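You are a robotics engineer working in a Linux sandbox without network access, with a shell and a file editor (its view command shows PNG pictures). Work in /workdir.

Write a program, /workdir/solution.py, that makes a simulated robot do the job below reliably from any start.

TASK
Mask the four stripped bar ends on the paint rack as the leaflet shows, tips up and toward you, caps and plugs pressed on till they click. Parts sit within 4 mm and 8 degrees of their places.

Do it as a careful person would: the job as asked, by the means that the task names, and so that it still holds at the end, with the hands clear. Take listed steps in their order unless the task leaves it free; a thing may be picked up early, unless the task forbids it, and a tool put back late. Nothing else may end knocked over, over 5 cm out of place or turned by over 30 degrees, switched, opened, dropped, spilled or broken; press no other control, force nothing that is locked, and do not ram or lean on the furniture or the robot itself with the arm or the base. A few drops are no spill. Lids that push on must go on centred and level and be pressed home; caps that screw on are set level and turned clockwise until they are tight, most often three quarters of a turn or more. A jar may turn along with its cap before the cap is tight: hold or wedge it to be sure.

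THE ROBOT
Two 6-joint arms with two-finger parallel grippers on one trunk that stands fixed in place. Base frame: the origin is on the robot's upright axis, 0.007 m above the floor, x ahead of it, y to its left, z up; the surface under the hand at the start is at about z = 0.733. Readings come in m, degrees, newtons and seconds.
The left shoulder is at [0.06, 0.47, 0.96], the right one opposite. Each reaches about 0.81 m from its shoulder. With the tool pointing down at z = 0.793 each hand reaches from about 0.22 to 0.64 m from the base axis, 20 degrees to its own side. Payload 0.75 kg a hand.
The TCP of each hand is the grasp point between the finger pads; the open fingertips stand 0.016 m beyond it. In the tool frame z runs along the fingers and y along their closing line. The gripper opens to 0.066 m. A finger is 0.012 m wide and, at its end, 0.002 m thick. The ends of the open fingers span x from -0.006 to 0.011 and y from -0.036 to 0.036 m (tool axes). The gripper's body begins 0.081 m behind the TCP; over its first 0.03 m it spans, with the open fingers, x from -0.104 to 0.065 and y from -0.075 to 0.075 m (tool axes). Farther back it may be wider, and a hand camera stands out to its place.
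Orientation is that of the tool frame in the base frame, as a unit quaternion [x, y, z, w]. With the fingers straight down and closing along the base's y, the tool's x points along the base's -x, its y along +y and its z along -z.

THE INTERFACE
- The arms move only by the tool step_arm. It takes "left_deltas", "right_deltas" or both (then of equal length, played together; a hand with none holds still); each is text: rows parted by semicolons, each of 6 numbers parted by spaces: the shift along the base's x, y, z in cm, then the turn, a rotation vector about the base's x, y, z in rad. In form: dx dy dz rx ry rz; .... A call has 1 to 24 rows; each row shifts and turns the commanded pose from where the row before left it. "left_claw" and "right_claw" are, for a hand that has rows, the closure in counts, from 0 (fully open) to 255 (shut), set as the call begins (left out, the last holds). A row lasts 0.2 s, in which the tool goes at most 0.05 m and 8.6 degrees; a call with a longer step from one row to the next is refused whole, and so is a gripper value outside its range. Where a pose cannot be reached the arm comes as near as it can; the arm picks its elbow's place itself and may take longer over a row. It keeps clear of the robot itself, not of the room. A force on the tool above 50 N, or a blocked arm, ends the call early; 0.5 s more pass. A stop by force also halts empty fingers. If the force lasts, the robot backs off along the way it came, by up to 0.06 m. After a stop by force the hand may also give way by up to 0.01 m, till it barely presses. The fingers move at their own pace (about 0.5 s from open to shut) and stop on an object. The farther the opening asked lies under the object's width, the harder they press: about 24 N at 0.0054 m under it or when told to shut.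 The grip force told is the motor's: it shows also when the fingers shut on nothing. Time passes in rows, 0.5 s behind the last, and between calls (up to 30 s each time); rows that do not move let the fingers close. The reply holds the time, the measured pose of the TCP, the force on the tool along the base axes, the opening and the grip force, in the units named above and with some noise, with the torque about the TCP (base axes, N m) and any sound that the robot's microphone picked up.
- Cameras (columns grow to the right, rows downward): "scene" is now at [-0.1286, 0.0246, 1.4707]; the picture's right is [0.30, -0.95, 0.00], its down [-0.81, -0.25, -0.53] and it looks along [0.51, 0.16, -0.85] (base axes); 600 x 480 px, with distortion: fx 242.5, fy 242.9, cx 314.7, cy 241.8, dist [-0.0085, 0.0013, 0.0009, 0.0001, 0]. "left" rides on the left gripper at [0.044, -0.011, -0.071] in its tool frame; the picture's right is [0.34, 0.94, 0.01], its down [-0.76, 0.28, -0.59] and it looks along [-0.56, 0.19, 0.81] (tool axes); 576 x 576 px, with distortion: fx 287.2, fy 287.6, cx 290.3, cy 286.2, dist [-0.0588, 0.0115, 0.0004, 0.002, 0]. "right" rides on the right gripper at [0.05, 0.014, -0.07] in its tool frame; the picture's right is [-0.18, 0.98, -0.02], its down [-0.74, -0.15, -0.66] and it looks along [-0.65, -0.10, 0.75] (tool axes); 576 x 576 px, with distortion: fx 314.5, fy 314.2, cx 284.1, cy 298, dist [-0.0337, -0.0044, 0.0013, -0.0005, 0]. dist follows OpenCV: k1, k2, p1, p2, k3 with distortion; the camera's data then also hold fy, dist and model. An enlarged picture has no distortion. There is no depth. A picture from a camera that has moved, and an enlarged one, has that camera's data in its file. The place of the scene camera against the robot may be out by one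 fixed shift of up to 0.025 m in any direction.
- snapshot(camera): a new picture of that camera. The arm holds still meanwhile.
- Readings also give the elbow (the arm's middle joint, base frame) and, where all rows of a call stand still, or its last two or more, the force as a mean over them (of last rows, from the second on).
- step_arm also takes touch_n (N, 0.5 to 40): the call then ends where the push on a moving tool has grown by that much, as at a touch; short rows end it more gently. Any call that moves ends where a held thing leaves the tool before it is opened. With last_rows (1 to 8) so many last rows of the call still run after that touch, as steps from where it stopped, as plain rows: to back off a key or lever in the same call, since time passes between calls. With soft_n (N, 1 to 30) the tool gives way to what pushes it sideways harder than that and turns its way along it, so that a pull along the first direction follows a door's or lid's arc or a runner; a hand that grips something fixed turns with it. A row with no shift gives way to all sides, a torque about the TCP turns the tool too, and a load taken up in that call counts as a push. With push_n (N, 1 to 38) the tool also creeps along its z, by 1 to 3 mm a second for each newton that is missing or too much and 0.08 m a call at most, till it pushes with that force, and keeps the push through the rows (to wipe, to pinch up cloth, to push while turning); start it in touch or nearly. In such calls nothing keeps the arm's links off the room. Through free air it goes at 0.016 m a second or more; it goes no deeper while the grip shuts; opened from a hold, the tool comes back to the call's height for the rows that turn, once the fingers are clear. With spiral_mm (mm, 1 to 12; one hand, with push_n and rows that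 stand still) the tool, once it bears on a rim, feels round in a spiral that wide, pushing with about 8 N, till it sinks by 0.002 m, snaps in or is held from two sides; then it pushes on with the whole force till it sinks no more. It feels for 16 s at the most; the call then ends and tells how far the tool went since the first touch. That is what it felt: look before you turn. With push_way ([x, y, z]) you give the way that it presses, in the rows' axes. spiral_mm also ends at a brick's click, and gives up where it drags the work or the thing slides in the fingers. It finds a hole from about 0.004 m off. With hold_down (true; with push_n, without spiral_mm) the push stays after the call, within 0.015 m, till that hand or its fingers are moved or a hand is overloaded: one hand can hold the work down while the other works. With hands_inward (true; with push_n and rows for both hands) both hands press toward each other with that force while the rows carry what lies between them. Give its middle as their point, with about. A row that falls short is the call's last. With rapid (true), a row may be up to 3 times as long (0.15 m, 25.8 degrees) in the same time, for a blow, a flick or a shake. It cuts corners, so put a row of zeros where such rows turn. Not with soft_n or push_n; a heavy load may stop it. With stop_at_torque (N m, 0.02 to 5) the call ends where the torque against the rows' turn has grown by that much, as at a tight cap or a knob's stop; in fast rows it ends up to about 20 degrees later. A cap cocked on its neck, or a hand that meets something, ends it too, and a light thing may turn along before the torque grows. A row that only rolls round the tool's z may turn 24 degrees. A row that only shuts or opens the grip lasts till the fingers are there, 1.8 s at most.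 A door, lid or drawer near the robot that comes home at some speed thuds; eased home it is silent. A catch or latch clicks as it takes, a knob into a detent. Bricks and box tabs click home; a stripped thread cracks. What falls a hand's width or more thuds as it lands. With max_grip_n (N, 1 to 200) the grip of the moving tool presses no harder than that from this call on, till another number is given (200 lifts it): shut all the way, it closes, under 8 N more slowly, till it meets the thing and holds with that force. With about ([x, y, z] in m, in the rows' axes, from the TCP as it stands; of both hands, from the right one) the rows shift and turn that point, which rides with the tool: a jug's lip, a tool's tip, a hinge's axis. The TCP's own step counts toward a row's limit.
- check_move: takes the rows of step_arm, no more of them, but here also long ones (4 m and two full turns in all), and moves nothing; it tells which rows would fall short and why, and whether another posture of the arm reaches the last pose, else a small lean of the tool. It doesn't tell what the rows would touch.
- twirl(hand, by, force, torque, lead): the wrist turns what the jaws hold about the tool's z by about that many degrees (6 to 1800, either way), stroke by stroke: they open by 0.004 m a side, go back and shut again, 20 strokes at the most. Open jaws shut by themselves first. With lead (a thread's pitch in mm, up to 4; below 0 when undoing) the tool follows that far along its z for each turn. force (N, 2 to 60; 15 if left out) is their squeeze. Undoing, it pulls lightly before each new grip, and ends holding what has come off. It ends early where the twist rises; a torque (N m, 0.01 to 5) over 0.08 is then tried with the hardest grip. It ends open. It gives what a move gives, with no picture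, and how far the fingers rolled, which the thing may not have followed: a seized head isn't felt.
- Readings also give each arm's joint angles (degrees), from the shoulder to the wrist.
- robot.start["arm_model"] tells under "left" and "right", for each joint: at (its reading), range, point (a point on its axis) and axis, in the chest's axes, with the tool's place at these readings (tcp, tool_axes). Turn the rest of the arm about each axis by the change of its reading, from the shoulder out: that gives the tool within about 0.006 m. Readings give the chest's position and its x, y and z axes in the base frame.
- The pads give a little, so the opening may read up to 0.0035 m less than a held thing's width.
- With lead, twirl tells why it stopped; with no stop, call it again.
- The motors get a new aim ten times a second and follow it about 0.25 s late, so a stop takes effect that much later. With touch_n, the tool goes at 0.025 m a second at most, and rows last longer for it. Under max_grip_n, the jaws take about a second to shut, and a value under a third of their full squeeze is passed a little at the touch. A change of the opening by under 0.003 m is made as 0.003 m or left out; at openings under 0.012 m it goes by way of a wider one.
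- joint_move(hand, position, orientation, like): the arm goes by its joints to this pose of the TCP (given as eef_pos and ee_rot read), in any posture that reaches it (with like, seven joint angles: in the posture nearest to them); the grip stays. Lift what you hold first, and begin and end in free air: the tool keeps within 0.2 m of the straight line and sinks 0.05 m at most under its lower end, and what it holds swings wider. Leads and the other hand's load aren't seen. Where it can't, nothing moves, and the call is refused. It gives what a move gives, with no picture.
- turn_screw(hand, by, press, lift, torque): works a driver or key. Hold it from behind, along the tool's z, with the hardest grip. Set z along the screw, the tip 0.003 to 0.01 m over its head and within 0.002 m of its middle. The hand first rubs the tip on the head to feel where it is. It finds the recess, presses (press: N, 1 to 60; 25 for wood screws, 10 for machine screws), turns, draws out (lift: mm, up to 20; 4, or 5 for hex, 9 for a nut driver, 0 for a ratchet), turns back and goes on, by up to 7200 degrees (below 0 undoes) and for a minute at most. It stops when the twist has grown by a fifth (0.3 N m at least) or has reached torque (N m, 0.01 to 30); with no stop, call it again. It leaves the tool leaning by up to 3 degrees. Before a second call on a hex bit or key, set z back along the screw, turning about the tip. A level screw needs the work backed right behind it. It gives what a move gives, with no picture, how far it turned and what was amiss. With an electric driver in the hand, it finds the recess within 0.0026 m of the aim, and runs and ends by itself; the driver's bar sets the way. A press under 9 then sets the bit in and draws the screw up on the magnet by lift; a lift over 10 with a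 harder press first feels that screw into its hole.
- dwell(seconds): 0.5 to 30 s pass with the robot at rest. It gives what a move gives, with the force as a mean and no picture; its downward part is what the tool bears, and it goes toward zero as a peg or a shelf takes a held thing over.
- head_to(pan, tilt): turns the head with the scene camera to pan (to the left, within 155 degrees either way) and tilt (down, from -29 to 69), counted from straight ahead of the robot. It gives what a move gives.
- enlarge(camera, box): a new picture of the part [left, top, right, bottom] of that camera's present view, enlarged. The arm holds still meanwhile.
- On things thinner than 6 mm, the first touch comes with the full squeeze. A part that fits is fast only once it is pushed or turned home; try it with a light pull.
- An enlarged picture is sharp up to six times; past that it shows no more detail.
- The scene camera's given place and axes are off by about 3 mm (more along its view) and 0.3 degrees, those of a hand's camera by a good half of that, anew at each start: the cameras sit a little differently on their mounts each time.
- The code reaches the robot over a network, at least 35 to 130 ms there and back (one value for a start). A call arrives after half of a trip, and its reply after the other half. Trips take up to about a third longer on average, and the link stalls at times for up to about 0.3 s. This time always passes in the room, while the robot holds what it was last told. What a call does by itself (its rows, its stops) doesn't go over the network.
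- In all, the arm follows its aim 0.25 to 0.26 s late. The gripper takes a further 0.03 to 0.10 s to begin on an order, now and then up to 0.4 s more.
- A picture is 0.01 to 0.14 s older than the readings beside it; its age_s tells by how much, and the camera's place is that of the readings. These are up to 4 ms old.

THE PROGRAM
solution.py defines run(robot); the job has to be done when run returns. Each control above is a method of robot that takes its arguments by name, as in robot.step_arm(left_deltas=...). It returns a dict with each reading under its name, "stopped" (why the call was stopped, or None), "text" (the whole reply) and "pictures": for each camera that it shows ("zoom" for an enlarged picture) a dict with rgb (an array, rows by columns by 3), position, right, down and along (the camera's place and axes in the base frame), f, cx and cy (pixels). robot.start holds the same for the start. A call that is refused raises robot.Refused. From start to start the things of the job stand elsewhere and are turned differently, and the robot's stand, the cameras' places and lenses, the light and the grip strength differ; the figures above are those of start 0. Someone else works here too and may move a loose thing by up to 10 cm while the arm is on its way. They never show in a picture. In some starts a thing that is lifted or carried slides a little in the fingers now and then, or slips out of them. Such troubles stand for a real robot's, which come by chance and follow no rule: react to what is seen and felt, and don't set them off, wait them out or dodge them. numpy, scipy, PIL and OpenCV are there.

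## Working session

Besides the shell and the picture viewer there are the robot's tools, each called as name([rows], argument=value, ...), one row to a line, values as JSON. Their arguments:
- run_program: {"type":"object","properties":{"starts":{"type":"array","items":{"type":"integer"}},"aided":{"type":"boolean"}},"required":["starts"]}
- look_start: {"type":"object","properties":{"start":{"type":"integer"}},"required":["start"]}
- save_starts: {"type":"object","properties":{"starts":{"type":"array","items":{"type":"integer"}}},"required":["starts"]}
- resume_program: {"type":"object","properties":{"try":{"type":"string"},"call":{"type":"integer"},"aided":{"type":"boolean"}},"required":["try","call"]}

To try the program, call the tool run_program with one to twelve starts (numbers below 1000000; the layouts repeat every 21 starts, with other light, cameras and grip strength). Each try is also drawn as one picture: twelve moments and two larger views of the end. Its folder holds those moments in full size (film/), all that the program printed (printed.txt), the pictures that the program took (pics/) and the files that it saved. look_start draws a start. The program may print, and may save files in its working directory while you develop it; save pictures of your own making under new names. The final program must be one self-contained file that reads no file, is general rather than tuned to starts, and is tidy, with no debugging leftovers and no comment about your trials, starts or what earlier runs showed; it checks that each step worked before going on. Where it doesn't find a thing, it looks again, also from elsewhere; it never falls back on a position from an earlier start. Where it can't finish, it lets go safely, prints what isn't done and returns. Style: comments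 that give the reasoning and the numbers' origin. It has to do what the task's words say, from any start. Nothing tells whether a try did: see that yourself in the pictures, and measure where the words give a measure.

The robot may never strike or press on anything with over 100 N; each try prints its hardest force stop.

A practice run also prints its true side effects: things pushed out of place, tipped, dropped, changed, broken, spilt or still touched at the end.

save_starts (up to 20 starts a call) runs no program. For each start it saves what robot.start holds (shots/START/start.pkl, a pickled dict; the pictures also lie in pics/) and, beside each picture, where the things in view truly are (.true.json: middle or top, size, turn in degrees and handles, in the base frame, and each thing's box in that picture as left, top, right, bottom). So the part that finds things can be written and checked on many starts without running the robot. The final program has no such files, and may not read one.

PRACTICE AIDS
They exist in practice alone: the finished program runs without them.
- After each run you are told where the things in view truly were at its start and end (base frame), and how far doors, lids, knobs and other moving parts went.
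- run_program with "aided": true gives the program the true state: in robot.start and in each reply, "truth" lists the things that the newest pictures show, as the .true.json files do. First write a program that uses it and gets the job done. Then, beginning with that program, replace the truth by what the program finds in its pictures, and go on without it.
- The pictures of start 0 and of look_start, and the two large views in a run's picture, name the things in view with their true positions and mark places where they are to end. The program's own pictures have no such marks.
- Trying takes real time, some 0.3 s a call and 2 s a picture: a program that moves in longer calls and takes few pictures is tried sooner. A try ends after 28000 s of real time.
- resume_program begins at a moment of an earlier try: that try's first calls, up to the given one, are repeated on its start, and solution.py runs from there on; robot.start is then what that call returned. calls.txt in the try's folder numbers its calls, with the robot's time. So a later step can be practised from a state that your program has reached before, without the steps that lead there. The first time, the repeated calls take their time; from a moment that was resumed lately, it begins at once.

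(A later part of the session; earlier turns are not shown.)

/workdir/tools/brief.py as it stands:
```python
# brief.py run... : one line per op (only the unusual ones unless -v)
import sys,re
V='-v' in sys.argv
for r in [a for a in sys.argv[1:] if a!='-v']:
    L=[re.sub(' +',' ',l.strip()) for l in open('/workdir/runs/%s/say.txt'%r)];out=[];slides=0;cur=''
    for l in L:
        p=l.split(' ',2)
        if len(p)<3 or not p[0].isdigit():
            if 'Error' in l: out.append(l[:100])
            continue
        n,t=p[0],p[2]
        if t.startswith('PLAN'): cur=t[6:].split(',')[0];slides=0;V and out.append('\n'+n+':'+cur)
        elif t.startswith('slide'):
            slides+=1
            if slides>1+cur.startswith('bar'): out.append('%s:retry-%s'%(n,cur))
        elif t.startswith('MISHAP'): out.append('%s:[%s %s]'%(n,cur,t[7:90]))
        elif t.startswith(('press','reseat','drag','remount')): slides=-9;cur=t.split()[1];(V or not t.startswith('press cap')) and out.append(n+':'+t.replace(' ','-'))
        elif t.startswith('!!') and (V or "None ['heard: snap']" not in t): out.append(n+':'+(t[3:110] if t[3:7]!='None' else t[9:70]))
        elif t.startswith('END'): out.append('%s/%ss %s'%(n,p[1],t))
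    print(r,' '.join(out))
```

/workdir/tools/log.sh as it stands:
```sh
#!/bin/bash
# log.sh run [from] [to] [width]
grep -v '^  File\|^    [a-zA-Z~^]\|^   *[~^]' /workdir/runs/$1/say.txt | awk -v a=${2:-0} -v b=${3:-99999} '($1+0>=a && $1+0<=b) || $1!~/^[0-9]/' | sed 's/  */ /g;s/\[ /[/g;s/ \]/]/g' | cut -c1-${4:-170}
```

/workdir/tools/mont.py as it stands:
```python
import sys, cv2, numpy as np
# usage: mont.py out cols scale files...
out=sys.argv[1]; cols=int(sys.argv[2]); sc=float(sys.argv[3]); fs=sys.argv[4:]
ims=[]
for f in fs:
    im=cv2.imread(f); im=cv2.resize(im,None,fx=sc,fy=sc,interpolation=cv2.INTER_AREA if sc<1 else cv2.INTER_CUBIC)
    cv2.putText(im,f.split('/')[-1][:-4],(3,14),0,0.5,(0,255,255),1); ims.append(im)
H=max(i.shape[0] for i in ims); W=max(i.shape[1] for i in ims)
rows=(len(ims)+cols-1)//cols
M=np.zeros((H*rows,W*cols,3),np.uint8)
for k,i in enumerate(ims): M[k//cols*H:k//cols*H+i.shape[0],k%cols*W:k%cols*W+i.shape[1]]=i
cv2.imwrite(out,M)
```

run_program(starts=[9,10,11,13,14,15,16,17])

```text
start 9: the program ran to its end; ended at 1500 s after 964 calls; force stops 0; side effects: none; picture: runs/021_start9/film.png
truly, at the start (base frame, m): wooden spindle middle [0.422, 0.294, 0.776], turned 132.0 degrees; masking collar middle [0.702, 0.25, 0.745], turned -99.0 degrees; stripped bar end middle [0.56, 0.276, 0.761], turned 157.0 degrees; wooden spindle middle [0.43, 0.131, 0.776], turned 147.0 degrees; masking collar middle [0.518, 0.077, 0.745], turned -67.0 degrees; stripped bar end middle [0.49, -0.151, 0.761], turned 171.0 degrees; wooden spindle middle [0.504, -0.096, 0.776], turned 162.0 degrees; masking collar middle [0.453, 0.042, 0.745], turned 162.0 degrees; stripped bar end middle [0.328, 0.184, 0.761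], turned -90.0 degrees; wooden spindle middle [0.365, -0.01, 0.776], turned -173.0 degrees; masking collar middle [0.277, -0.008, 0.745], turned -15.0 degrees; stripped bar end middle [0.512, -0.215, 0.761], turned 169.0 degrees; masking cap middle [0.422, -0.036, 0.748], turned 180.0 degrees; masking plug middle [0.616, 0.15, 0.758], turned 72.0 degrees; masking cap middle [0.633, 0.045, 0.748], turned 21.0 degrees; masking plug middle [0.575, 0.17, 0.758], turned -72.0 degrees
truly, at the end (base frame, m): wooden spindle middle [0.579, 0.04, 0.794], turned -39.0 degrees; masking collar middle [0.579, 0.039, 0.793], turned -102.0 degrees; stripped bar end middle [0.546, 0.107, 0.815], turned 170.0 degrees; wooden spindle middle [0.589, 0.1, 0.793], turned 143.0 degrees; stripped bar end middle [0.517, -0.074, 0.816], turned 171.0 degrees; masking collar middle [0.57, -0.02, 0.792], turned 124.0 degrees; stripped bar end middle [0.536, 0.047, 0.815], turned 170.0 degrees; wooden spindle middle [0.56, -0.081, 0.794], turned 166.0 degrees; stripped bar end middle [0.526, -0.014, 0.815], turned 170.0 degrees; masking cap middle [0.559, -0.081, 0.828], turned -159.0 degrees; masking plug middle [0.464, 0.06, 0.829], turned 104.0 degrees; masking cap middle [0.588, 0.1, 0.828], turned 101.0 degrees; masking plug middle [0.474, 0.12, 0.829], turned -57.0 degrees; masking cap middle [0.568, -0.02, 0.828], turned 39.0 degrees; masking plug middle [0.444, -0.063, 0.831], turned -51.0 degrees; masking cap middle [0.578, 0.04, 0.829], turned 8.0 degrees
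Setback: the right arm was stopped in row 9 (right hand): the held thing left the tool; the commanded pose is now the measured one
Setback: the bar isn't where it was
All four bar ends are masked.

start 10: the program ran to its end; ended at 1369 s after 852 calls; force stops 2, the hardest at 50 N; side effects: none; picture: runs/021_start10/film.png
truly, at the start (base frame, m): wooden spindle middle [0.412, 0.151, 0.782], turned -177.0 degrees; masking collar middle [0.443, 0.037, 0.751], turned 112.0 degrees; stripped bar end middle [0.532, 0.147, 0.767], turned 9.0 degrees; wooden spindle middle [0.401, 0.249, 0.782], turned 162.0 degrees; masking collar middle [0.529, 0.076, 0.751], turned 114.0 degrees; stripped bar end middle [0.351, -0.048, 0.767], turned 75.0 degrees; wooden spindle middle [0.453, -0.325, 0.782], turned -164.0 degrees; masking collar middle [0.404, -0.042, 0.751], turned 0.0 degrees; stripped bar end middle [0.555, -0.198, 0.767], turned 178.0 degrees; wooden spindle middle [0.402, -0.183, 0.782], turned -59.0 degrees; masking collar middle [0.565, -0.064, 0.751], turned 80.0 degrees; stripped bar end middle [0.557, -0.291, 0.767], turned 173.0 degrees; masking cap middle [0.487, -0.046, 0.755], turned 33.0 degrees; masking plug middle [0.638, 0.23, 0.765], turned 173.0 degrees; masking cap middle [0.505, 0.266, 0.755], turned 40.0 degrees; masking plug middle [0.594, 0.223, 0.765], turned 77.0 degrees
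truly, at the end (base frame, m): wooden spindle middle [0.612, 0.063, 0.799], turned -86.0 degrees; masking collar middle [0.617, -0.116, 0.798], turned 104.0 degrees; stripped bar end middle [0.571, 0.002, 0.821], turned -179.0 degrees; wooden spindle middle [0.614, 0.003, 0.799], turned 142.0 degrees; masking collar middle [0.612, 0.062, 0.798], turned 76.0 degrees; stripped bar end middle [0.569, 0.062, 0.821], turned -179.0 degrees; masking collar middle [0.614, 0.003, 0.798], turned 81.0 degrees; stripped bar end middle [0.573, -0.059, 0.821], turned -177.0 degrees; wooden spindle middle [0.616, -0.116, 0.799], turned -24.0 degrees; stripped bar end middle [0.574, -0.117, 0.821], turned -179.0 degrees; masking cap middle [0.615, -0.116, 0.833], turned 6.0 degrees; masking plug middle [0.502, -0.118, 0.834], turned -95.0 degrees; masking cap middle [0.611, 0.063, 0.833], turned -22.0 degrees; masking plug middle [0.501, -0.062, 0.836], turned 95.0 degrees; masking cap middle [0.614, -0.057, 0.833], turned 152.0 degrees; masking plug middle [0.499, 0.0, 0.836], turned -30.0 degrees
All four bar ends are masked.

start 11: the program ran to its end; ended at 1521 s after 1009 calls; force stops 2, the hardest at 50 N; side effects: none; picture: runs/021_start11/film.png
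truly, at the start (base frame, m): wooden spindle middle [0.385, 0.057, 0.783], turned -126.0 degrees; masking collar middle [0.474, -0.265, 0.753], turned -121.0 degrees; stripped bar end middle [0.366, -0.192, 0.769], turned 105.0 degrees; wooden spindle middle [0.321, 0.078, 0.783], turned -34.0 degrees; masking collar middle [0.443, -0.131, 0.753], turned -145.0 degrees; stripped bar end middle [0.522, 0.092, 0.769], turned -176.0 degrees; wooden spindle middle [0.56, -0.167, 0.783], turned -77.0 degrees; masking collar middle [0.43, -0.008, 0.753], turned 125.0 degrees; stripped bar end middle [0.587, -0.259, 0.769], turned 175.0 degrees; wooden spindle middle [0.515, -0.086, 0.783], turned -155.0 degrees; masking collar middle [0.491, 0.005, 0.753], turned 18.0 degrees; stripped bar end middle [0.601, -0.328, 0.769], turned -178.0 degrees; masking cap middle [0.375, 0.161, 0.756], turned 8.0 degrees; masking plug middle [0.474, 0.146, 0.766], turned -164.0 degrees; masking cap middle [0.303, 0.229, 0.756], turned 167.0 degrees; masking plug middle [0.515, 0.159, 0.766], turned -54.0 degrees
truly, at the end (base frame, m): wooden spindle middle [0.605, -0.042, 0.8], turned -170.0 degrees; masking collar middle [0.615, -0.1, 0.799], turned -1.0 degrees; stripped bar end middle [0.564, -0.05, 0.821], turned -170.0 degrees; wooden spindle middle [0.595, 0.015, 0.8], turned 4.0 degrees; masking collar middle [0.624, -0.157, 0.799], turned 169.0 degrees; stripped bar end middle [0.554, 0.009, 0.821], turned -171.0 degrees; wooden spindle middle [0.624, -0.157, 0.8], turned -79.0 degrees; masking collar middle [0.605, -0.042, 0.799], turned 168.0 degrees; stripped bar end middle [0.573, -0.106, 0.821], turned -171.0 degrees; wooden spindle middle [0.614, -0.1, 0.8],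 turned 178.0 degrees; masking collar middle [0.595, 0.015, 0.799], turned -7.0 degrees; stripped bar end middle [0.583, -0.164, 0.82], turned -169.0 degrees; masking cap middle [0.603, -0.043, 0.833], turned -15.0 degrees; masking plug middle [0.514, -0.178, 0.833], turned -39.0 degrees; masking cap middle [0.594, 0.015, 0.833], turned 76.0 degrees; masking plug middle [0.484, -0.002, 0.834], turned 171.0 degrees
Setback: the right arm was stopped in row 6 (right hand): the held thing left the tool; the commanded pose is now the measured one
Setback: the right arm was stopped in row 3 (right hand): the force on the tool passed its limit at 50 N (the readings are from after the stop); the commanded pose is now the measured one
Setback: the right arm was stopped in row 3 (right hand): the force on the tool passed its limit at 50 N (the readings are from after the stop); the commanded pose is now the measured one
All four bar ends are masked.

start 13: the program ran to its end; ended at 1500 s after 954 calls; force stops 2, the hardest at 50 N; side effects: none; picture: runs/021_start13/film.png
truly, at the start (base frame, m): wooden spindle middle [0.46, 0.052, 0.777], turned 9.0 degrees; masking collar middle [0.521, -0.183, 0.745], turned 163.0 degrees; stripped bar end middle [0.551, 0.182, 0.762], turned -166.0 degrees; wooden spindle middle [0.585, 0.262, 0.777], turned -110.0 degrees; masking collar middle [0.482, -0.063, 0.745], turned 8.0 degrees; stripped bar end middle [0.562, 0.099, 0.762], turned 175.0 degrees; wooden spindle middle [0.412, -0.261, 0.777], turned -128.0 degrees; masking collar middle [0.425, -0.36, 0.745], turned -158.0 degrees; stripped bar end middle [0.58, -0.226, 0.762], turned -177.0 degrees; wooden spindle middle [0.358, -0.308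, 0.777], turned -143.0 degrees; masking collar middle [0.531, -0.025, 0.745], turned 149.0 degrees; stripped bar end middle [0.326, -0.126, 0.762], turned -95.0 degrees; masking cap middle [0.444, 0.243, 0.749], turned 56.0 degrees; masking plug middle [0.654, -0.287, 0.759], turned 109.0 degrees; masking cap middle [0.355, 0.086, 0.749], turned -125.0 degrees; masking plug middle [0.608, -0.292, 0.759], turned -98.0 degrees
truly, at the end (base frame, m): wooden spindle middle [0.616, -0.09, 0.795], turned -5.0 degrees; stripped bar end middle [0.57, -0.028, 0.818], turned -179.0 degrees; wooden spindle middle [0.614, 0.035, 0.795], turned -161.0 degrees; stripped bar end middle [0.569, 0.034, 0.818], turned -177.0 degrees; wooden spindle middle [0.617, -0.152, 0.795], turned -88.0 degrees; stripped bar end middle [0.573, -0.153, 0.818], turned -179.0 degrees; wooden spindle middle [0.615, -0.027, 0.795], turned 9.0 degrees; masking collar middle [0.617, -0.09, 0.794], turned 172.0 degrees; stripped bar end middle [0.573, -0.099, 0.818], turned -170.0 degrees; masking cap middle [0.612, 0.036, 0.831], turned 4.0 degrees; masking plug middle [0.497, -0.155, 0.832], turned 98.0 degrees; masking cap middle [0.615, -0.09, 0.831], turned -155.0 degrees; masking plug middle [0.495, -0.029, 0.832], turned 73.0 degrees; masking cap middle [0.614, -0.027, 0.831], turned 62.0 degrees; masking plug middle [0.493, 0.032, 0.832], turned -147.0 degrees; masking cap middle [0.616, -0.152, 0.831], turned -53.0 degrees
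Setback: the collar isn't where it was
Setback: the collar doesn't show on its seat
Setback: the right arm was stopped in row 3 (right hand): the force on the tool passed its limit at 50 N (the readings are from after the stop); the commanded pose is now the measured one
Setback: the right arm was stopped in row 3 (right hand): the force on the tool passed its limit at 50 N (the readings are from after the stop); the commanded pose is now the measured one
Setback: the bar doesn't show on its seat
Setback: the right arm was stopped in row 3 (right hand): the held thing left the tool; the commanded pose is now the measured one
Setback: the bar doesn't show on its seat
Setback: the plug isn't where it was
Setback: there is no way to carry a bar to its place
Setback: there is no way to carry a bar to its place
Setback: there is no way to carry a bar to its place
Setback: there is no way to carry a bar to its place
Not done: no bar on pin 2; no plug on pin 2

start 14: the program ran to its end; ended at 1166 s after 754 calls; force stops 0; side effects: none; picture: runs/021_start14/film.png
truly, at the start (base frame, m): wooden spindle middle [0.289, 0.323, 0.772], turned -142.0 degrees; masking collar middle [0.417, -0.128, 0.741], turned 62.0 degrees; stripped bar end middle [0.506, 0.365, 0.757], turned -169.0 degrees; wooden spindle middle [0.376, 0.201, 0.772], turned -48.0 degrees; masking collar middle [0.479, 0.113, 0.741], turned -99.0 degrees; stripped bar end middle [0.528, 0.288, 0.757], turned 175.0 degrees; wooden spindle middle [0.376, 0.323, 0.772], turned -159.0 degrees; masking collar middle [0.433, 0.192, 0.741], turned -146.0 degrees; stripped bar end middle [0.334, 0.05, 0.757], turned -81.0 degrees; wooden spindle middle [0.42, -0.243, 0.772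], turned -25.0 degrees; masking collar middle [0.534, -0.017, 0.741], turned -25.0 degrees; stripped bar end middle [0.623, -0.146, 0.757], turned -176.0 degrees; masking cap middle [0.476, 0.216, 0.745], turned -153.0 degrees; masking plug middle [0.66, -0.083, 0.755], turned 31.0 degrees; masking cap middle [0.474, 0.066, 0.745], turned -101.0 degrees; masking plug middle [0.615, -0.088, 0.755], turned -104.0 degrees
truly, at the end (base frame, m): wooden spindle middle [0.612, 0.075, 0.79], turned 37.0 degrees; stripped bar end middle [0.545, 0.187, 0.812], turned -169.0 degrees; wooden spindle middle [0.588, 0.195, 0.79], turned -54.0 degrees; masking collar middle [0.6, 0.136, 0.789], turned -68.0 degrees; stripped bar end middle [0.557, 0.127, 0.812], turned -170.0 degrees; wooden spindle middle [0.6, 0.135, 0.79], turned 145.0 degrees; masking collar middle [0.588, 0.195, 0.789], turned -167.0 degrees; stripped bar end middle [0.57, 0.066, 0.812], turned -169.0 degrees; masking collar middle [0.613, 0.075, 0.789], turned 2.0 degrees; stripped bar end middle [0.582, 0.006, 0.812], turned -167.0 degrees; masking cap middle [0.587, 0.195, 0.825], turned -129.0 degrees; masking plug middle [0.472, 0.173, 0.826], turned -89.0 degrees; masking cap middle [0.611, 0.075, 0.825], turned -66.0 degrees; masking plug middle [0.497, 0.051, 0.826], turned -114.0 degrees; masking cap middle [0.623, 0.015, 0.825], turned 164.0 degrees; masking plug middle [0.484, 0.114, 0.826], turned 114.0 degrees
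All four bar ends are masked.

start 15: the program ran to its end; ended at 1095 s after 729 calls; force stops 0; side effects: none; picture: runs/021_start15/film.png
truly, at the start (base frame, m): wooden spindle middle [0.342, 0.248, 0.773], turned 53.0 degrees; masking collar middle [0.408, 0.066, 0.743], turned -173.0 degrees; stripped bar end middle [0.489, 0.233, 0.759], turned 171.0 degrees; wooden spindle middle [0.389, 0.159, 0.773], turned -169.0 degrees; masking collar middle [0.274, 0.294, 0.743], turned -83.0 degrees; stripped bar end middle [0.492, 0.16, 0.759], turned -155.0 degrees; wooden spindle middle [0.467, -0.011, 0.773], turned 79.0 degrees; masking collar middle [0.303, -0.283, 0.743], turned -169.0 degrees; stripped bar end middle [0.557, -0.184, 0.759], turned -168.0 degrees; wooden spindle middle [0.627, -0.328, 0.773], turned 18.0 degrees; masking collar middle [0.459, -0.082, 0.743], turned 68.0 degrees; stripped bar end middle [0.567, -0.242, 0.759], turned -168.0 degrees; masking cap middle [0.371, 0.117, 0.747], turned 30.0 degrees; masking plug middle [0.325, -0.047, 0.757], turned 166.0 degrees; masking cap middle [0.309, 0.12, 0.747], turned 69.0 degrees; masking plug middle [0.335, -0.088, 0.757], turned 110.0 degrees
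truly, at the end (base frame, m): wooden spindle middle [0.565, 0.031, 0.79], turned 31.0 degrees; masking collar middle [0.58, -0.083, 0.789], turned 153.0 degrees; stripped bar end middle [0.517, 0.085, 0.811], turned -174.0 degrees; wooden spindle middle [0.559, 0.089, 0.79], turned -129.0 degrees; masking collar middle [0.558, 0.089, 0.789], turned 122.0 degrees; stripped bar end middle [0.524, 0.027, 0.811], turned -175.0 degrees; wooden spindle middle [0.572, -0.026, 0.79], turned 85.0 degrees; stripped bar end middle [0.532, -0.032, 0.811], turned -172.0 degrees; masking collar middle [0.566, 0.031, 0.789], turned 67.0 degrees; stripped bar end middle [0.538, -0.088, 0.811], turned -173.0 degrees; masking cap middle [0.557, 0.089, 0.823], turned 83.0 degrees; masking plug middle [0.448, 0.077, 0.823], turned 67.0 degrees; masking cap middle [0.572, -0.026, 0.823], turned 59.0 degrees; masking plug middle [0.469, -0.096, 0.824], turned -109.0 degrees; masking cap middle [0.578, -0.084, 0.823], turned 14.0 degrees; masking plug middle [0.463, -0.042, 0.826], turned -53.0 degrees
All four bar ends are masked.

start 16: the program ran to its end; ended at 1423 s after 898 calls; force stops 0; side effects: none; picture: runs/021_start16/film.png
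truly, at the start (base frame, m): wooden spindle middle [0.399, 0.188, 0.78], turned -155.0 degrees; masking collar middle [0.334, 0.406, 0.75], turned -172.0 degrees; stripped bar end middle [0.469, 0.35, 0.766], turned -171.0 degrees; wooden spindle middle [0.463, 0.13, 0.78], turned -29.0 degrees; masking collar middle [0.369, 0.311, 0.75], turned 154.0 degrees; stripped bar end middle [0.508, 0.289, 0.766], turned -168.0 degrees; wooden spindle middle [0.386, -0.215, 0.78], turned -112.0 degrees; masking collar middle [0.378, 0.104, 0.75], turned 57.0 degrees; stripped bar end middle [0.3, 0.033, 0.766], turned -85.0 degrees; wooden spindle middle [0.593, -0.197, 0.78], turned 131.0 degrees; masking collar middle [0.415, -0.128, 0.75], turned -14.0 degrees; stripped bar end middle [0.557, -0.144, 0.766], turned 169.0 degrees; masking cap middle [0.264, 0.303, 0.753], turned 144.0 degrees; masking plug middle [0.586, -0.047, 0.763], turned -178.0 degrees; masking cap middle [0.242, 0.352, 0.753], turned 141.0 degrees; masking plug middle [0.542, -0.044, 0.763], turned -154.0 degrees
truly, at the end (base frame, m): wooden spindle middle [0.551, 0.209, 0.798], turned -136.0 degrees; masking collar middle [0.552, 0.209, 0.797], turned 119.0 degrees; stripped bar end middle [0.509, 0.205, 0.819], turned -174.0 degrees; wooden spindle middle [0.558, 0.149, 0.798], turned -30.0 degrees; masking collar middle [0.566, 0.09, 0.797], turned 73.0 degrees; stripped bar end middle [0.516, 0.144, 0.819], turned -173.0 degrees; stripped bar end middle [0.523, 0.084, 0.819], turned -173.0 degrees; stripped bar end middle [0.53, 0.025, 0.819], turned -173.0 degrees; masking cap middle [0.557, 0.149, 0.832], turned -132.0 degrees; masking plug middle [0.437, 0.197, 0.832], turned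 94.0 degrees; masking cap middle [0.571, 0.03, 0.832], turned -26.0 degrees; masking plug middle [0.458, 0.015, 0.833], turned 163.0 degrees; masking cap middle [0.564, 0.089, 0.832], turned -127.0 degrees; masking plug middle [0.451, 0.075, 0.832], turned -108.0 degrees; masking cap middle [0.55, 0.209, 0.832], turned 13.0 degrees; masking plug middle [0.444, 0.135, 0.833], turned -84.0 degrees
Setback: the collar isn't where it was
All four bar ends are masked.

start 17: the program ran to its end; ended at 1524 s after 971 calls; force stops 1, the hardest at 53 N; side effects: none; picture: runs/021_start17/film.png
truly, at the start (base frame, m): wooden spindle middle [0.275, 0.259, 0.778], turned 8.0 degrees; masking collar middle [0.388, 0.069, 0.748], turned 15.0 degrees; stripped bar end middle [0.357, -0.008, 0.764], turned 105.0 degrees; wooden spindle middle [0.44, 0.034, 0.778], turned 178.0 degrees; masking collar middle [0.425, 0.173, 0.748], turned -114.0 degrees; stripped bar end middle [0.465, 0.313, 0.764], turned 18.0 degrees; wooden spindle middle [0.436, -0.124, 0.778], turned -108.0 degrees; masking collar middle [0.478, -0.178, 0.748], turned -95.0 degrees; stripped bar end middle [0.606, -0.087, 0.764], turned -152.0 degrees; wooden spindle middle [0.555, -0.224, 0.778], turned 71.0 degrees; masking collar middle [0.554, -0.054, 0.748], turned -166.0 degrees; stripped bar end middle [0.587, -0.145, 0.764], turned -160.0 degrees; masking cap middle [0.252, 0.355, 0.751], turned 137.0 degrees; masking plug middle [0.567, 0.294, 0.761], turned -165.0 degrees; masking cap middle [0.347, 0.266, 0.751], turned -41.0 degrees; masking plug middle [0.528, 0.273, 0.761], turned -175.0 degrees
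truly, at the end (base frame, m): wooden spindle middle [0.572, 0.171, 0.796], turned 81.0 degrees; masking collar middle [0.586, 0.112, 0.795], turned 76.0 degrees; stripped bar end middle [0.544, 0.102, 0.818], turned -168.0 degrees; wooden spindle middle [0.586, 0.112, 0.796], turned -169.0 degrees; masking collar middle [0.573, 0.171, 0.795], turned -112.0 degrees; stripped bar end middle [0.531, 0.161, 0.818], turned -167.0 degrees; wooden spindle middle [0.599, 0.053, 0.796], turned -80.0 degrees; masking collar middle [0.613, -0.005, 0.795], turned -145.0 degrees; stripped bar end middle [0.57, -0.015, 0.818], turned -168.0 degrees; masking collar middle [0.599, 0.053, 0.795], turned 179.0 degrees; stripped bar end middle [0.557, 0.043, 0.818], turned -166.0 degrees; masking cap middle [0.598, 0.053, 0.831], turned -22.0 degrees; masking plug middle [0.486, 0.026, 0.832], turned 66.0 degrees; masking cap middle [0.571, 0.171, 0.831], turned -96.0 degrees; masking plug middle [0.459, 0.144, 0.832], turned 58.0 degrees; masking cap middle [0.611, -0.006, 0.831], turned -112.0 degrees
Setback: the fingers missed the collar
Setback: the left arm was stopped in row 6 (left hand): the held thing left the tool; the commanded pose is now the measured one
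Setback: the collar isn't where it was
Setback: the left arm was stopped in row 3 (left hand): the force on the tool passed its limit at 53 N (the readings are from after the stop); the commanded pose is now the measured one
Not done: the collar on pin 4 is out of place
```

```bash
cd /workdir && python tools/brief.py 021_start9 021_start10 021_start11 021_start13 021_start14 021_start15 021_start16 021_start17 | sed "s/'heard: //g; s/the commanded pose is now[a-z ]*//g; s/stopped in row//g; s/(the readings are[a-z ]*//g"
```

```text
021_start9 200:press-collar0 211:press-collar0 222:press-collar0 235:press-collar0 246:press-collar0 285:TIGHT 23.3 clutter 1 394:reseat-bar3 462: 9 (right hand): the held thing left the tool; ['s 462:[bar0 the right arm was  9 (right hand): the held thing left the tool; the ] 469:TIGHT 4.1 clutter 0 472:[bar0 the bar isn't where it was] 472:TIGHT 0.9 clutter 0 480:reseat-bar1 641:retry-cap1 646:remount-cap1 795:pop'] 823:pop'] 852:pop'] 908:pop'] 910:snap, snap'] 924:reseat-bar0 947:reseat-bar1 964/1499.2s END cpu 83 real 1844
021_start10 206:press-collar2 280:press-collar3 662:snap, pop'] 696:pop'] 716: 2 (left hand): the force on the tool passed its limit at 50 N 733: 2 (left hand): the force on the tool passed its limit at 50 N 735:reseat-plug2 822:pop, snap'] 834:reseat-bar3 852/1367.9s END cpu 64 real 1622
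021_start11 152:TIGHT 23.1 clutter 1 186: 6 (right hand): the held thing left the tool; ['s 186:[collar2 the right arm was  6 (right hand): the held thing left the tool; the ] 587:TIGHT 25.0 clutter 0 646:pop'] 689: 3 (right hand): the force on the tool passed its limit at 50 N 689:[cap0 the right arm was  3 (right hand): the force on the tool passed its l] 696:reseat-plug2 717:TIGHT 25.0 clutter 1 724:TIGHT 20.0 clutter 5 730:TIGHT 25.0 clutter 0 751:pop'] 795:reseat-plug0 814:TIGHT 25.0 clutter 0 846:pop'] 887: 3 (right hand): the force on the tool passed its limit at 50 N 887:[cap1 the right arm was  3 (right hand): the force on the tool passed its l] 894:reseat-bar1 907:reseat-plug3 915:pop'] 931:reseat-bar3 955:reseat-bar0 965:reseat-bar0 987:reseat-bar0 1009/1520.8s END cpu 72 real 1968
021_start13 198:remount-collar1 229:press-collar1 268:"right hand out of reach, approached as far as the arm can: r 270:[collar0 the collar isn't where it was] 334:[collar0 the collar doesn't show on its seat] 668:pop'] 691: 3 (right hand): the force on the tool passed its limit at 50 N 691:[cap3 the right arm was  3 (right hand): the force on the tool passed its l] 716: 3 (right hand): the force on the tool passed its limit at 50 N 716:[cap3 the right arm was  3 (right hand): the force on the tool passed its l] 725:reseat-plug3 767:pop'] 794:pop'] 820:pop'] 833:reseat-bar2 852:reseat-bar1 862:[bar1 the bar doesn't show on its seat] 870:reseat-bar1 880: 3 (right hand): the held thing left the tool; ['s 880:[bar1 the right arm was  3 (right hand): the held thing left the tool; the ] 881:TIGHT 0.6 clutter 0 889:reseat-bar1 907:[bar1 the bar doesn't show on its seat] 919:pop'] 921:[plug0 the plug isn't where it was] 931:[plug0 there is no way to carry a bar to its place] 939:[plug0 there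 is no way to carry a bar to its place] 946:[plug0 there is no way to carry a bar to its place] 953:[plug0 there is no way to carry a bar to its place] 954/1499.5s END cpu 130 real 1852
021_start14 229:press-collar1 267:press-collar2 608:pop'] 641:pop'] 673:pop'] 733:reseat-bar1 754/1165.2s END cpu 60 real 1436
021_start15 213:press-collar1 226:press-collar1 239:press-collar1 252:press-collar1 264:press-collar1 618:pop'] 619:snap, snap'] 669:pop'] 711:reseat-bar0 729/1095.1s END cpu 55 real 1389
021_start16 99:TIGHT 18.7 clutter 69 164:[collar2 the collar isn't where it was] 655:pop'] 700:reseat-plug1 713:pop, snap'] 744:pop'] 788:pop'] 792:snap, snap'] 804:reseat-bar3 824:reseat-bar1 836:reseat-bar1 852:reseat-bar1 869:reseat-bar1 898/1422.1s END cpu 78 real 1822
021_start17 193:remount-collar1 193:TIGHT 0.9 clutter 0 207:[collar1 the fingers missed the collar] 214:remount-collar1 227: 6 (left hand): the held thing left the tool; ['st 227:[collar1 the left arm was  6 (left hand): the held thing left the tool; the co] 234:press-collar1 245:press-collar1 257:press-collar1 269:press-collar1 281:press-collar1 320:"right hand out of reach, approached as far as the arm can: r 321:[collar3 the collar isn't where it was] 494:reseat-bar0 512:reseat-bar0 627:TIGHT 0.6 clutter 0 699:reseat-bar3 709: 3 (left hand): the force on the tool passed its limit at 53 N 709:[bar3 the left arm was  3 (left hand): the force on the tool passed its lim] 717:reseat-bar3 812:pop'] 840:pop'] 874:pop'] 920:pop'] 934:reseat-bar2 954:reseat-bar1 971/1523.2s END cpu 72 real 1864
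```

View /workdir/runs/021_start13/film.png

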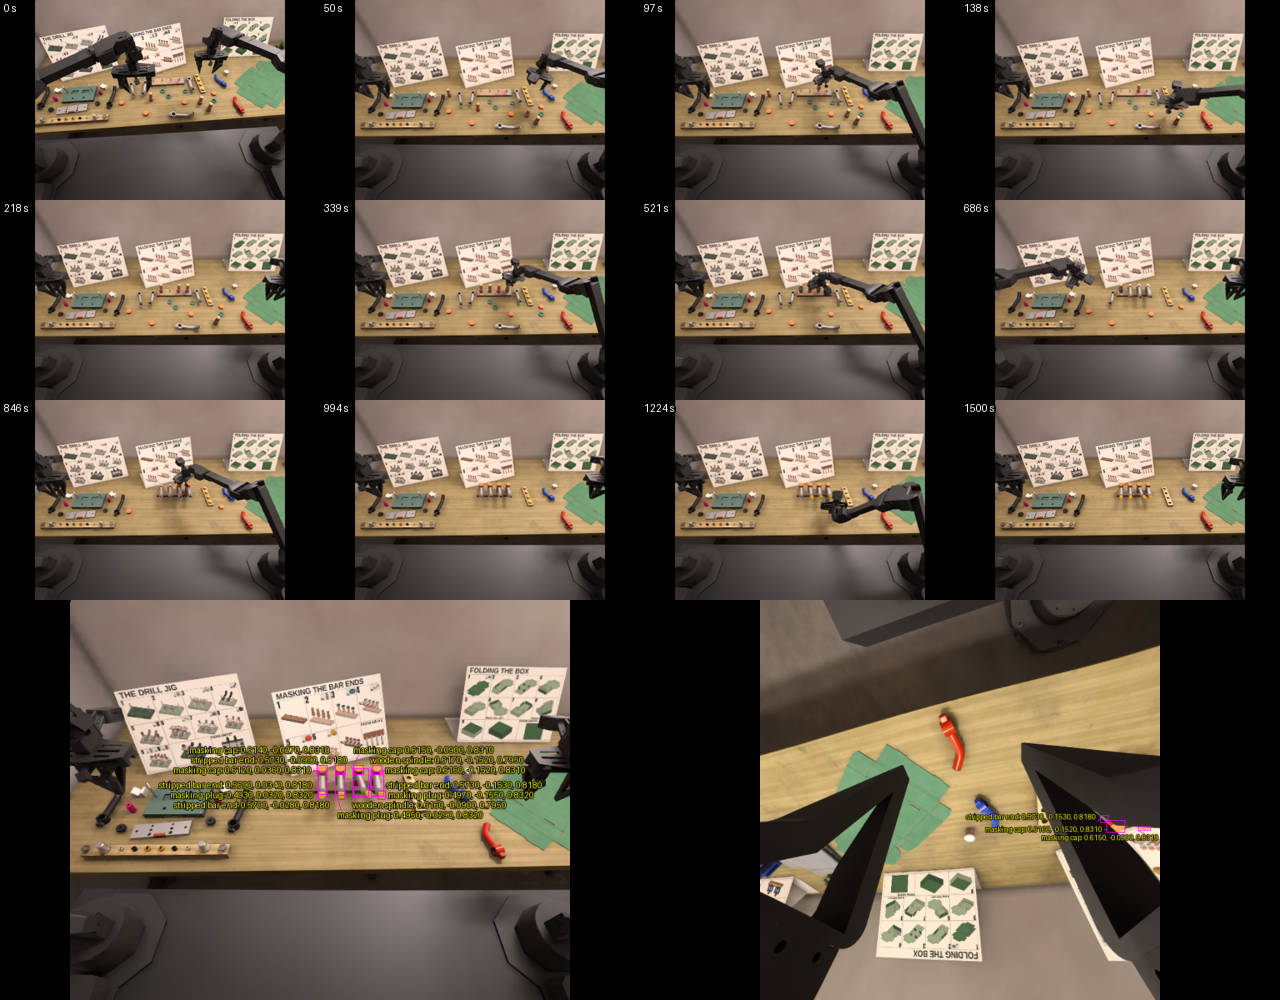

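```bash
cd /workdir && bash tools/log.sh 021_start15 203 278 150 | grep -v ' see \| travel\| held'; python tools/mont.py tmp/m.jpg 4 .55 runs/021_start15/o0213.jpg runs/021_start15/o0226.jpg runs/021_start15/o0252.jpg runs/021_start9/o0200.jpg runs/021_start9/o0222.jpg runs/021_start17/o0193.jpg runs/021_start17/o0245.jpg runs/021_start17/o0281.jpg
```

```text
 203 328.2 sight collar1 q 0.76 #37/45 [0.2 0. -0.1] [0.2 -0. -0.]
 204 329.6 settle 1 [-0.7 -0.1 -0.6] [0. -0. -0.] q [-40. 50. 61. -3. 29. 3.]
 208 335.1 slide 38.4/1.3 38.7/0.5 37.9/1.0* 37.1/0.8*
 209 335.1 sight collar1 q 0.79 #22/45 [0.2 0. -0.] [0.2 -0.6 -0.]
 209 335.1 settle 0 [-0.6 -0.3 0.1] [0. -0.3 -0.] q [-40. 50. 61. -3. 30. 4.]
 211 337.7 grip 15.7 F [0. -0.8 3.4] w 16.0/0.0
 212 339.6 line [0.5796 0.0329 0.8683] [0.9 -0.7 -0.1] [-0.1 0.4 0.3] F [-1.7 1.6 -7.3] w 16.0/0.1
 213 339.6 sight collar1 q 0.85 #33/83 [-0.2 0.1 32.2] [-8.4 18.6 -131.9]
 213 339.6 inspect collar1 proud 31.4 home False owed 0 skew []
 213 339.6 press collar1
 218 353.5 line [0.5747 0.0169 0.8466] [-0.2 -1.1 -0.3] [-0.2 0.2 -0.1] F [1.7 2.9 4.5] w 24.8/0.0
 218 353.5 settle 0 [-0.2 -1.1 0.2] [-0.2 0.2 -0.1] q [40. 58. 46. 21. 36. -9.]
 223 361.7 slide 12.6/1.3 12.5/2.1 12.1/1.9* 11.9/1.8* 11.8/1.4*
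 225 364.8 line [0.5754 0.0162 0.8686] [-0.1 0.2 -3.8] [-0.1 -0.1 0.] F [-2.6 -2.4 -8.8] w 24.8/0.0
 226 364.8 sight collar1 q 0.81 #33/83 [0.2 0.3 -0.3] [2.6 -2. 0.1]
 226 364.8 inspect collar1 proud 32.0 home False owed 0 skew []
 226 364.8 press collar1
 229 369.1 line [0.573 0.016 0.846] [-0.7 -0. 2.6] [0.1 0.2 0.3] F [5.8 4.2 5.3] w 24.8/0.0
 231 371.5 settle 2 [-0.6 -0. -0.8] [0.1 0.3 0.2] q [39. 56. 54. 33. 27. -25.]
 236 379.7 slide 12.0/1.3 11.9/1.0 11.6/1.0* 11.6/1.2* 11.1/1.0*
 238 382.8 line [0.5737 0.0153 0.868] [-1.8 -1. -4.3] [-0.2 0.4 0.] F [-3.3 -1.2 -7.8] w 24.8/0.0
 239 382.8 sight collar1 q 0.82 #17/83 [-0.4 0.4 -0.3] [1. -0.2 -0.2]
 239 382.8 inspect collar1 proud 32.2 home False owed 0 skew []
 239 382.8 press collar1
 242 387.4 line [0.5727 0.0172 0.8457] [-0.7 -1. -2.4] [-0.3 -0. 0.1] F [0.4 0. 5.2] w 24.8/0.0
 244 389.7 settle 2 [-1. -0.1 0.] [-0. 0.3 -0.1] q [41. 56. 52. 16. 28. -5.]
 249 397.9 slide 14.0/1.7 11.8/1.1* 11.8/0.8* 11.8/1.1* 11.4/0.8*
 251 401.0 line [0.5728 0.0171 0.8677] [0.5 2.7 1.5] [0.4 -0.2 0.4] F [-4.1 -3.6 -8.2] w 24.8/0.0
 252 401.0 sight collar1 q 0.83 #25/83 [0. 0. -0.3] [0.8 0.7 -0.]
 252 401.0 inspect collar1 proud 32.6 home False owed 0 skew []
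 252 401.0 press collar1
 255 404.9 line [0.5721 0.0176 0.8455] [-0.7 -0.6 4.] [0.2 -0.1 -0.1] F [4.3 4.9 4.9] w 24.8/0.1
 256 406.1 settle 1 [0.1 0.3 1.2] [0.5 -0.4 -0.] q [42. 55. 53. 14. 26. -4.]
 261 414.3 slide 11.7/0.3 11.4/0.1 11.1/0.1* 10.8/1.0* 10.5/0.3*
 263 417.4 line [0.5721 0.0177 0.8675] [-0.1 -1.3 -6.] [-0.5 0.3 -0.3] F [-2.6 -3.2 -7.8] w 24.8/0.1
 264 417.4 sight collar1 q 0.83 #11/83 [-0.3 0.2 -1.1] [2.3 0.2 -0.2]
 264 417.4 inspect collar1 proud 31.5 home False owed 0 skew []
 264 417.4 press collar1
 267 421.6 line [0.572 0.0188 0.8447] [-0.8 0.2 -0.8] [0.1 -0.2 0.1] F [2.2 2.5 4.6] w 24.8/0.1
 267 421.6 settle 0 [-0.8 0.2 -0.3] [0.1 -0.2 0.1] q [43. 56. 51. 8. 29. 1.]
 270 425.1 slide 8.6/1.4 5.5/1.0 1.1/1.0
 271 427.2 line [0.572 0.0186 0.8667] [2. -0.4 0.7] [-0.2 -0.1 -0.2] F [9.1 9.4 -7.5] w 24.8/0.1
 272 427.2 sight collar1 q 0.85 #0/83 [-1.7 4.4 -30.4] [7.7 3.5 0.1]
 272 427.2 inspect collar1 proud 1.1 home True owed 0 skew []
 272 427.2 PLAN (collar2,carry(right 1.8 pitch -40 from [0.305 -0.286 0.74] to [0.579 -0.033 0.823]),1) cpu 0.2
 272 427.2 pick right collar2 carry(right 1.8 pitch -40 from [0.305 -0.286 0.74] to [0.579 -0.033 0.823])
 275 435.3 line [0.3034 -0.2711 0.7578] [-1.2 -0.8 -0.4] [-0.1 0.2 0.3] F [-9.7 -9. 6.8] w 15.8/0.1
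 276 436.5 settle 1 [-0.7 -0.8 0.1] [-0.1 -0.1 0.3] q [40. 43. 97. -1. 80. -1.]
 277 438.6 grip 1.9 F [-5.9 -5.2 4.9] w 4.6/12.0
 278 440.9 line [0.303 -0.2722 0.8019] [1.2 1.5 0.1] [0.2 -0.3 0.1] F [11.2 11.2 -9.5] w 4.6/12.0
```

View /workdir/tmp/m.jpg

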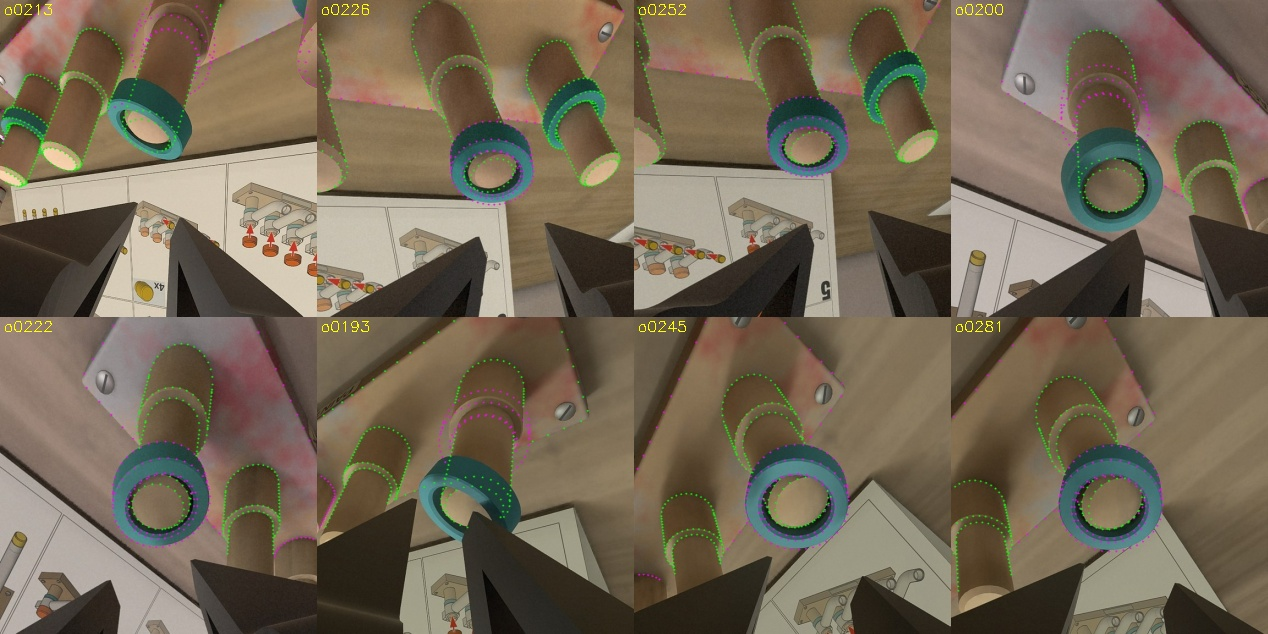

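```bash
cd /workdir && f() { bash tools/log.sh $1 $2 $3 ${4:-150} | sed 's/the commanded pose is now.*//'; echo; }; f 021_start11 674 712 | grep -v 'sight bar\|overview\|search_by'; f 021_start13 683 691; cat tools/calls.py
```

```text
 674 1024.4 line [0.6264 -0.1627 0.8613] [-0.6 1.2 2.1] [-0.1 -0.1 0.5] F [0.6 1.9 5.2] w 4.8/0.0
 676 1026.8 settle 2 [0.4 0.2 1.3] [0.2 0. 0.] q [28. 49. 56. 1. 49. -4.]
 677 1028.0 slide 4.2/1.3
 689 1040.3 !! stopped in row 3 (right hand): the force on the tool passed its limit at 50 N (the readings are from after the stop); the commanded pos
 689 1040.3 bear_on 0.4/1.0:8N 0.3/1.2:11N 0.4/2.3:12N 0.4/2.5:14N 0.4/2.5:18N 0.3/2.3:19N 0.2/2.5:21N 0.2/2.7:24N 0.2/2.7:27N 0.2/2.8:28N 0.1/2.7:32N
 689 1040.3 MISHAP the right arm was stopped in row 3 (right hand): the force on the tool passed its limit at 50 N (the readings are from after the st
 689 1040.3 free_hands
 689 1040.3 take_stock
 690 1045.5 travel right [0.3 -0.45 1.058] [5.1 2.1 17.] [0.1 -1.7 0.2] q [5. -22. 110. -0. 91. 5.] cpu 0.0
 696 1045.5 see scene cap3:82/1 cap0:81/1 cap1:83/0 plug0:80/7 cap2:78/0 plug3:78/32 bar0:79/0 plug1:58/1 holder3:99/72 bar1:80/0 plug2:74/1 bar3:75/1
 696 1045.5 reseat plug2
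 697 1052.2 travel right [0.479 -0.189 0.861] [-2.2 -0.1 -2.5] [0. 0.4 -0.4] q [46. 26. 120. 60. -38. -34.] cpu 0.0
 698 1052.2 see right spindle0:76/0 plug2:89/0 bar2:86/0 bar0:88/7 spindle2:61/3 cap0:72/0 collar0:80/5 wob [0.2 -0.1 -0.] [0.1 -0.1 -0.] | spindle0 m
 699 1054.2 line [0.4837 -0.1872 0.8581] [-0.6 0.2 -0.6] [-0.2 0.2 0.1] F [-8.5 -7.1 5.6] w 30.8/0.0
 700 1056.2 line [0.5021 -0.184 0.8447] [-0.2 -0.8 0.6] [-0.2 -0. 0.] F [-9. -6.3 5.3] w 30.8/0.0
 703 1059.8 settle 3 [-0.4 -0.9 -0.4] [-0.1 0. 0.3] q [44. 31. 115. 56. -37. -32.]
 704 1061.0 grip 12.7 F [-2.2 0.1 2.5] w 19.2/25.4
 705 1062.7 line [0.5029 -0.1838 0.8441] [-0.3 -0.2 -0.8] [-0.1 -0.1 -0.1] F [-9.1 -9. 7.] w 19.2/25.1
 706 1064.3 line [0.5029 -0.1838 0.8441] [0.4 0.8 0.3] [0. -0.1 -0.1] F [-6.1 0.4 -6.5] w 19.2/24.8
 711 1069.3 !! None ['heard: snap']
 712 1070.5 bear_on -0.5/0.9:8N -0.7/1.7:13N -1.0/2.1:18N -1.4/2.9:24N -2.2/3.2:27N -1.5/2.5:11N

 691 1067.2 !! stopped in row 3 (right hand): the force on the tool passed its limit at 50 N (the readings are from after the stop); the commanded pos
 691 1067.2 bear_on -0.2/1.8:4N -0.4/2.8:9N -0.7/2.6:12N -0.7/2.6:15N -0.8/2.8:17N -0.8/2.5:21N -0.8/2.6:23N -0.8/2.6:26N -0.8/3.0:29N -0.8/3.0:31N -0
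 691 1067.2 MISHAP the right arm was stopped in row 3 (right hand): the force on the tool passed its limit at 50 N (the readings are from after the st
 691 1067.2 free_hands

# calls.py run from to : raw readings
import sys,pickle,numpy as np
np.set_printoptions(suppress=True,linewidth=200)
L=pickle.load(open('/workdir/runs/%s/log.pkl'%sys.argv[1],'rb'))
off=int(sys.argv[4]) if len(sys.argv)>4 else 0
for i,(n,k,r) in enumerate(L,1+off):
    if int(sys.argv[2])<=i<=int(sys.argv[3]):
        if n!='step_arm': print(i,n,k.get('camera',''),r.get('heard',''));continue
        s='left' if 'left_deltas' in k else 'right'
        print(i,s[0],'%.1f'%r['clock'],(np.array(r[s+'_eef_pos'])*1e3).round(1),'F',r[s+'_ft_force'],'T',r[s+'_ft_torque'],'w %.1f/%.1f'%(r[s+'_grip_width']*1e3,r[s+'_gripper_force']),r.get('heard') or '',r['stopped'] or '')
```

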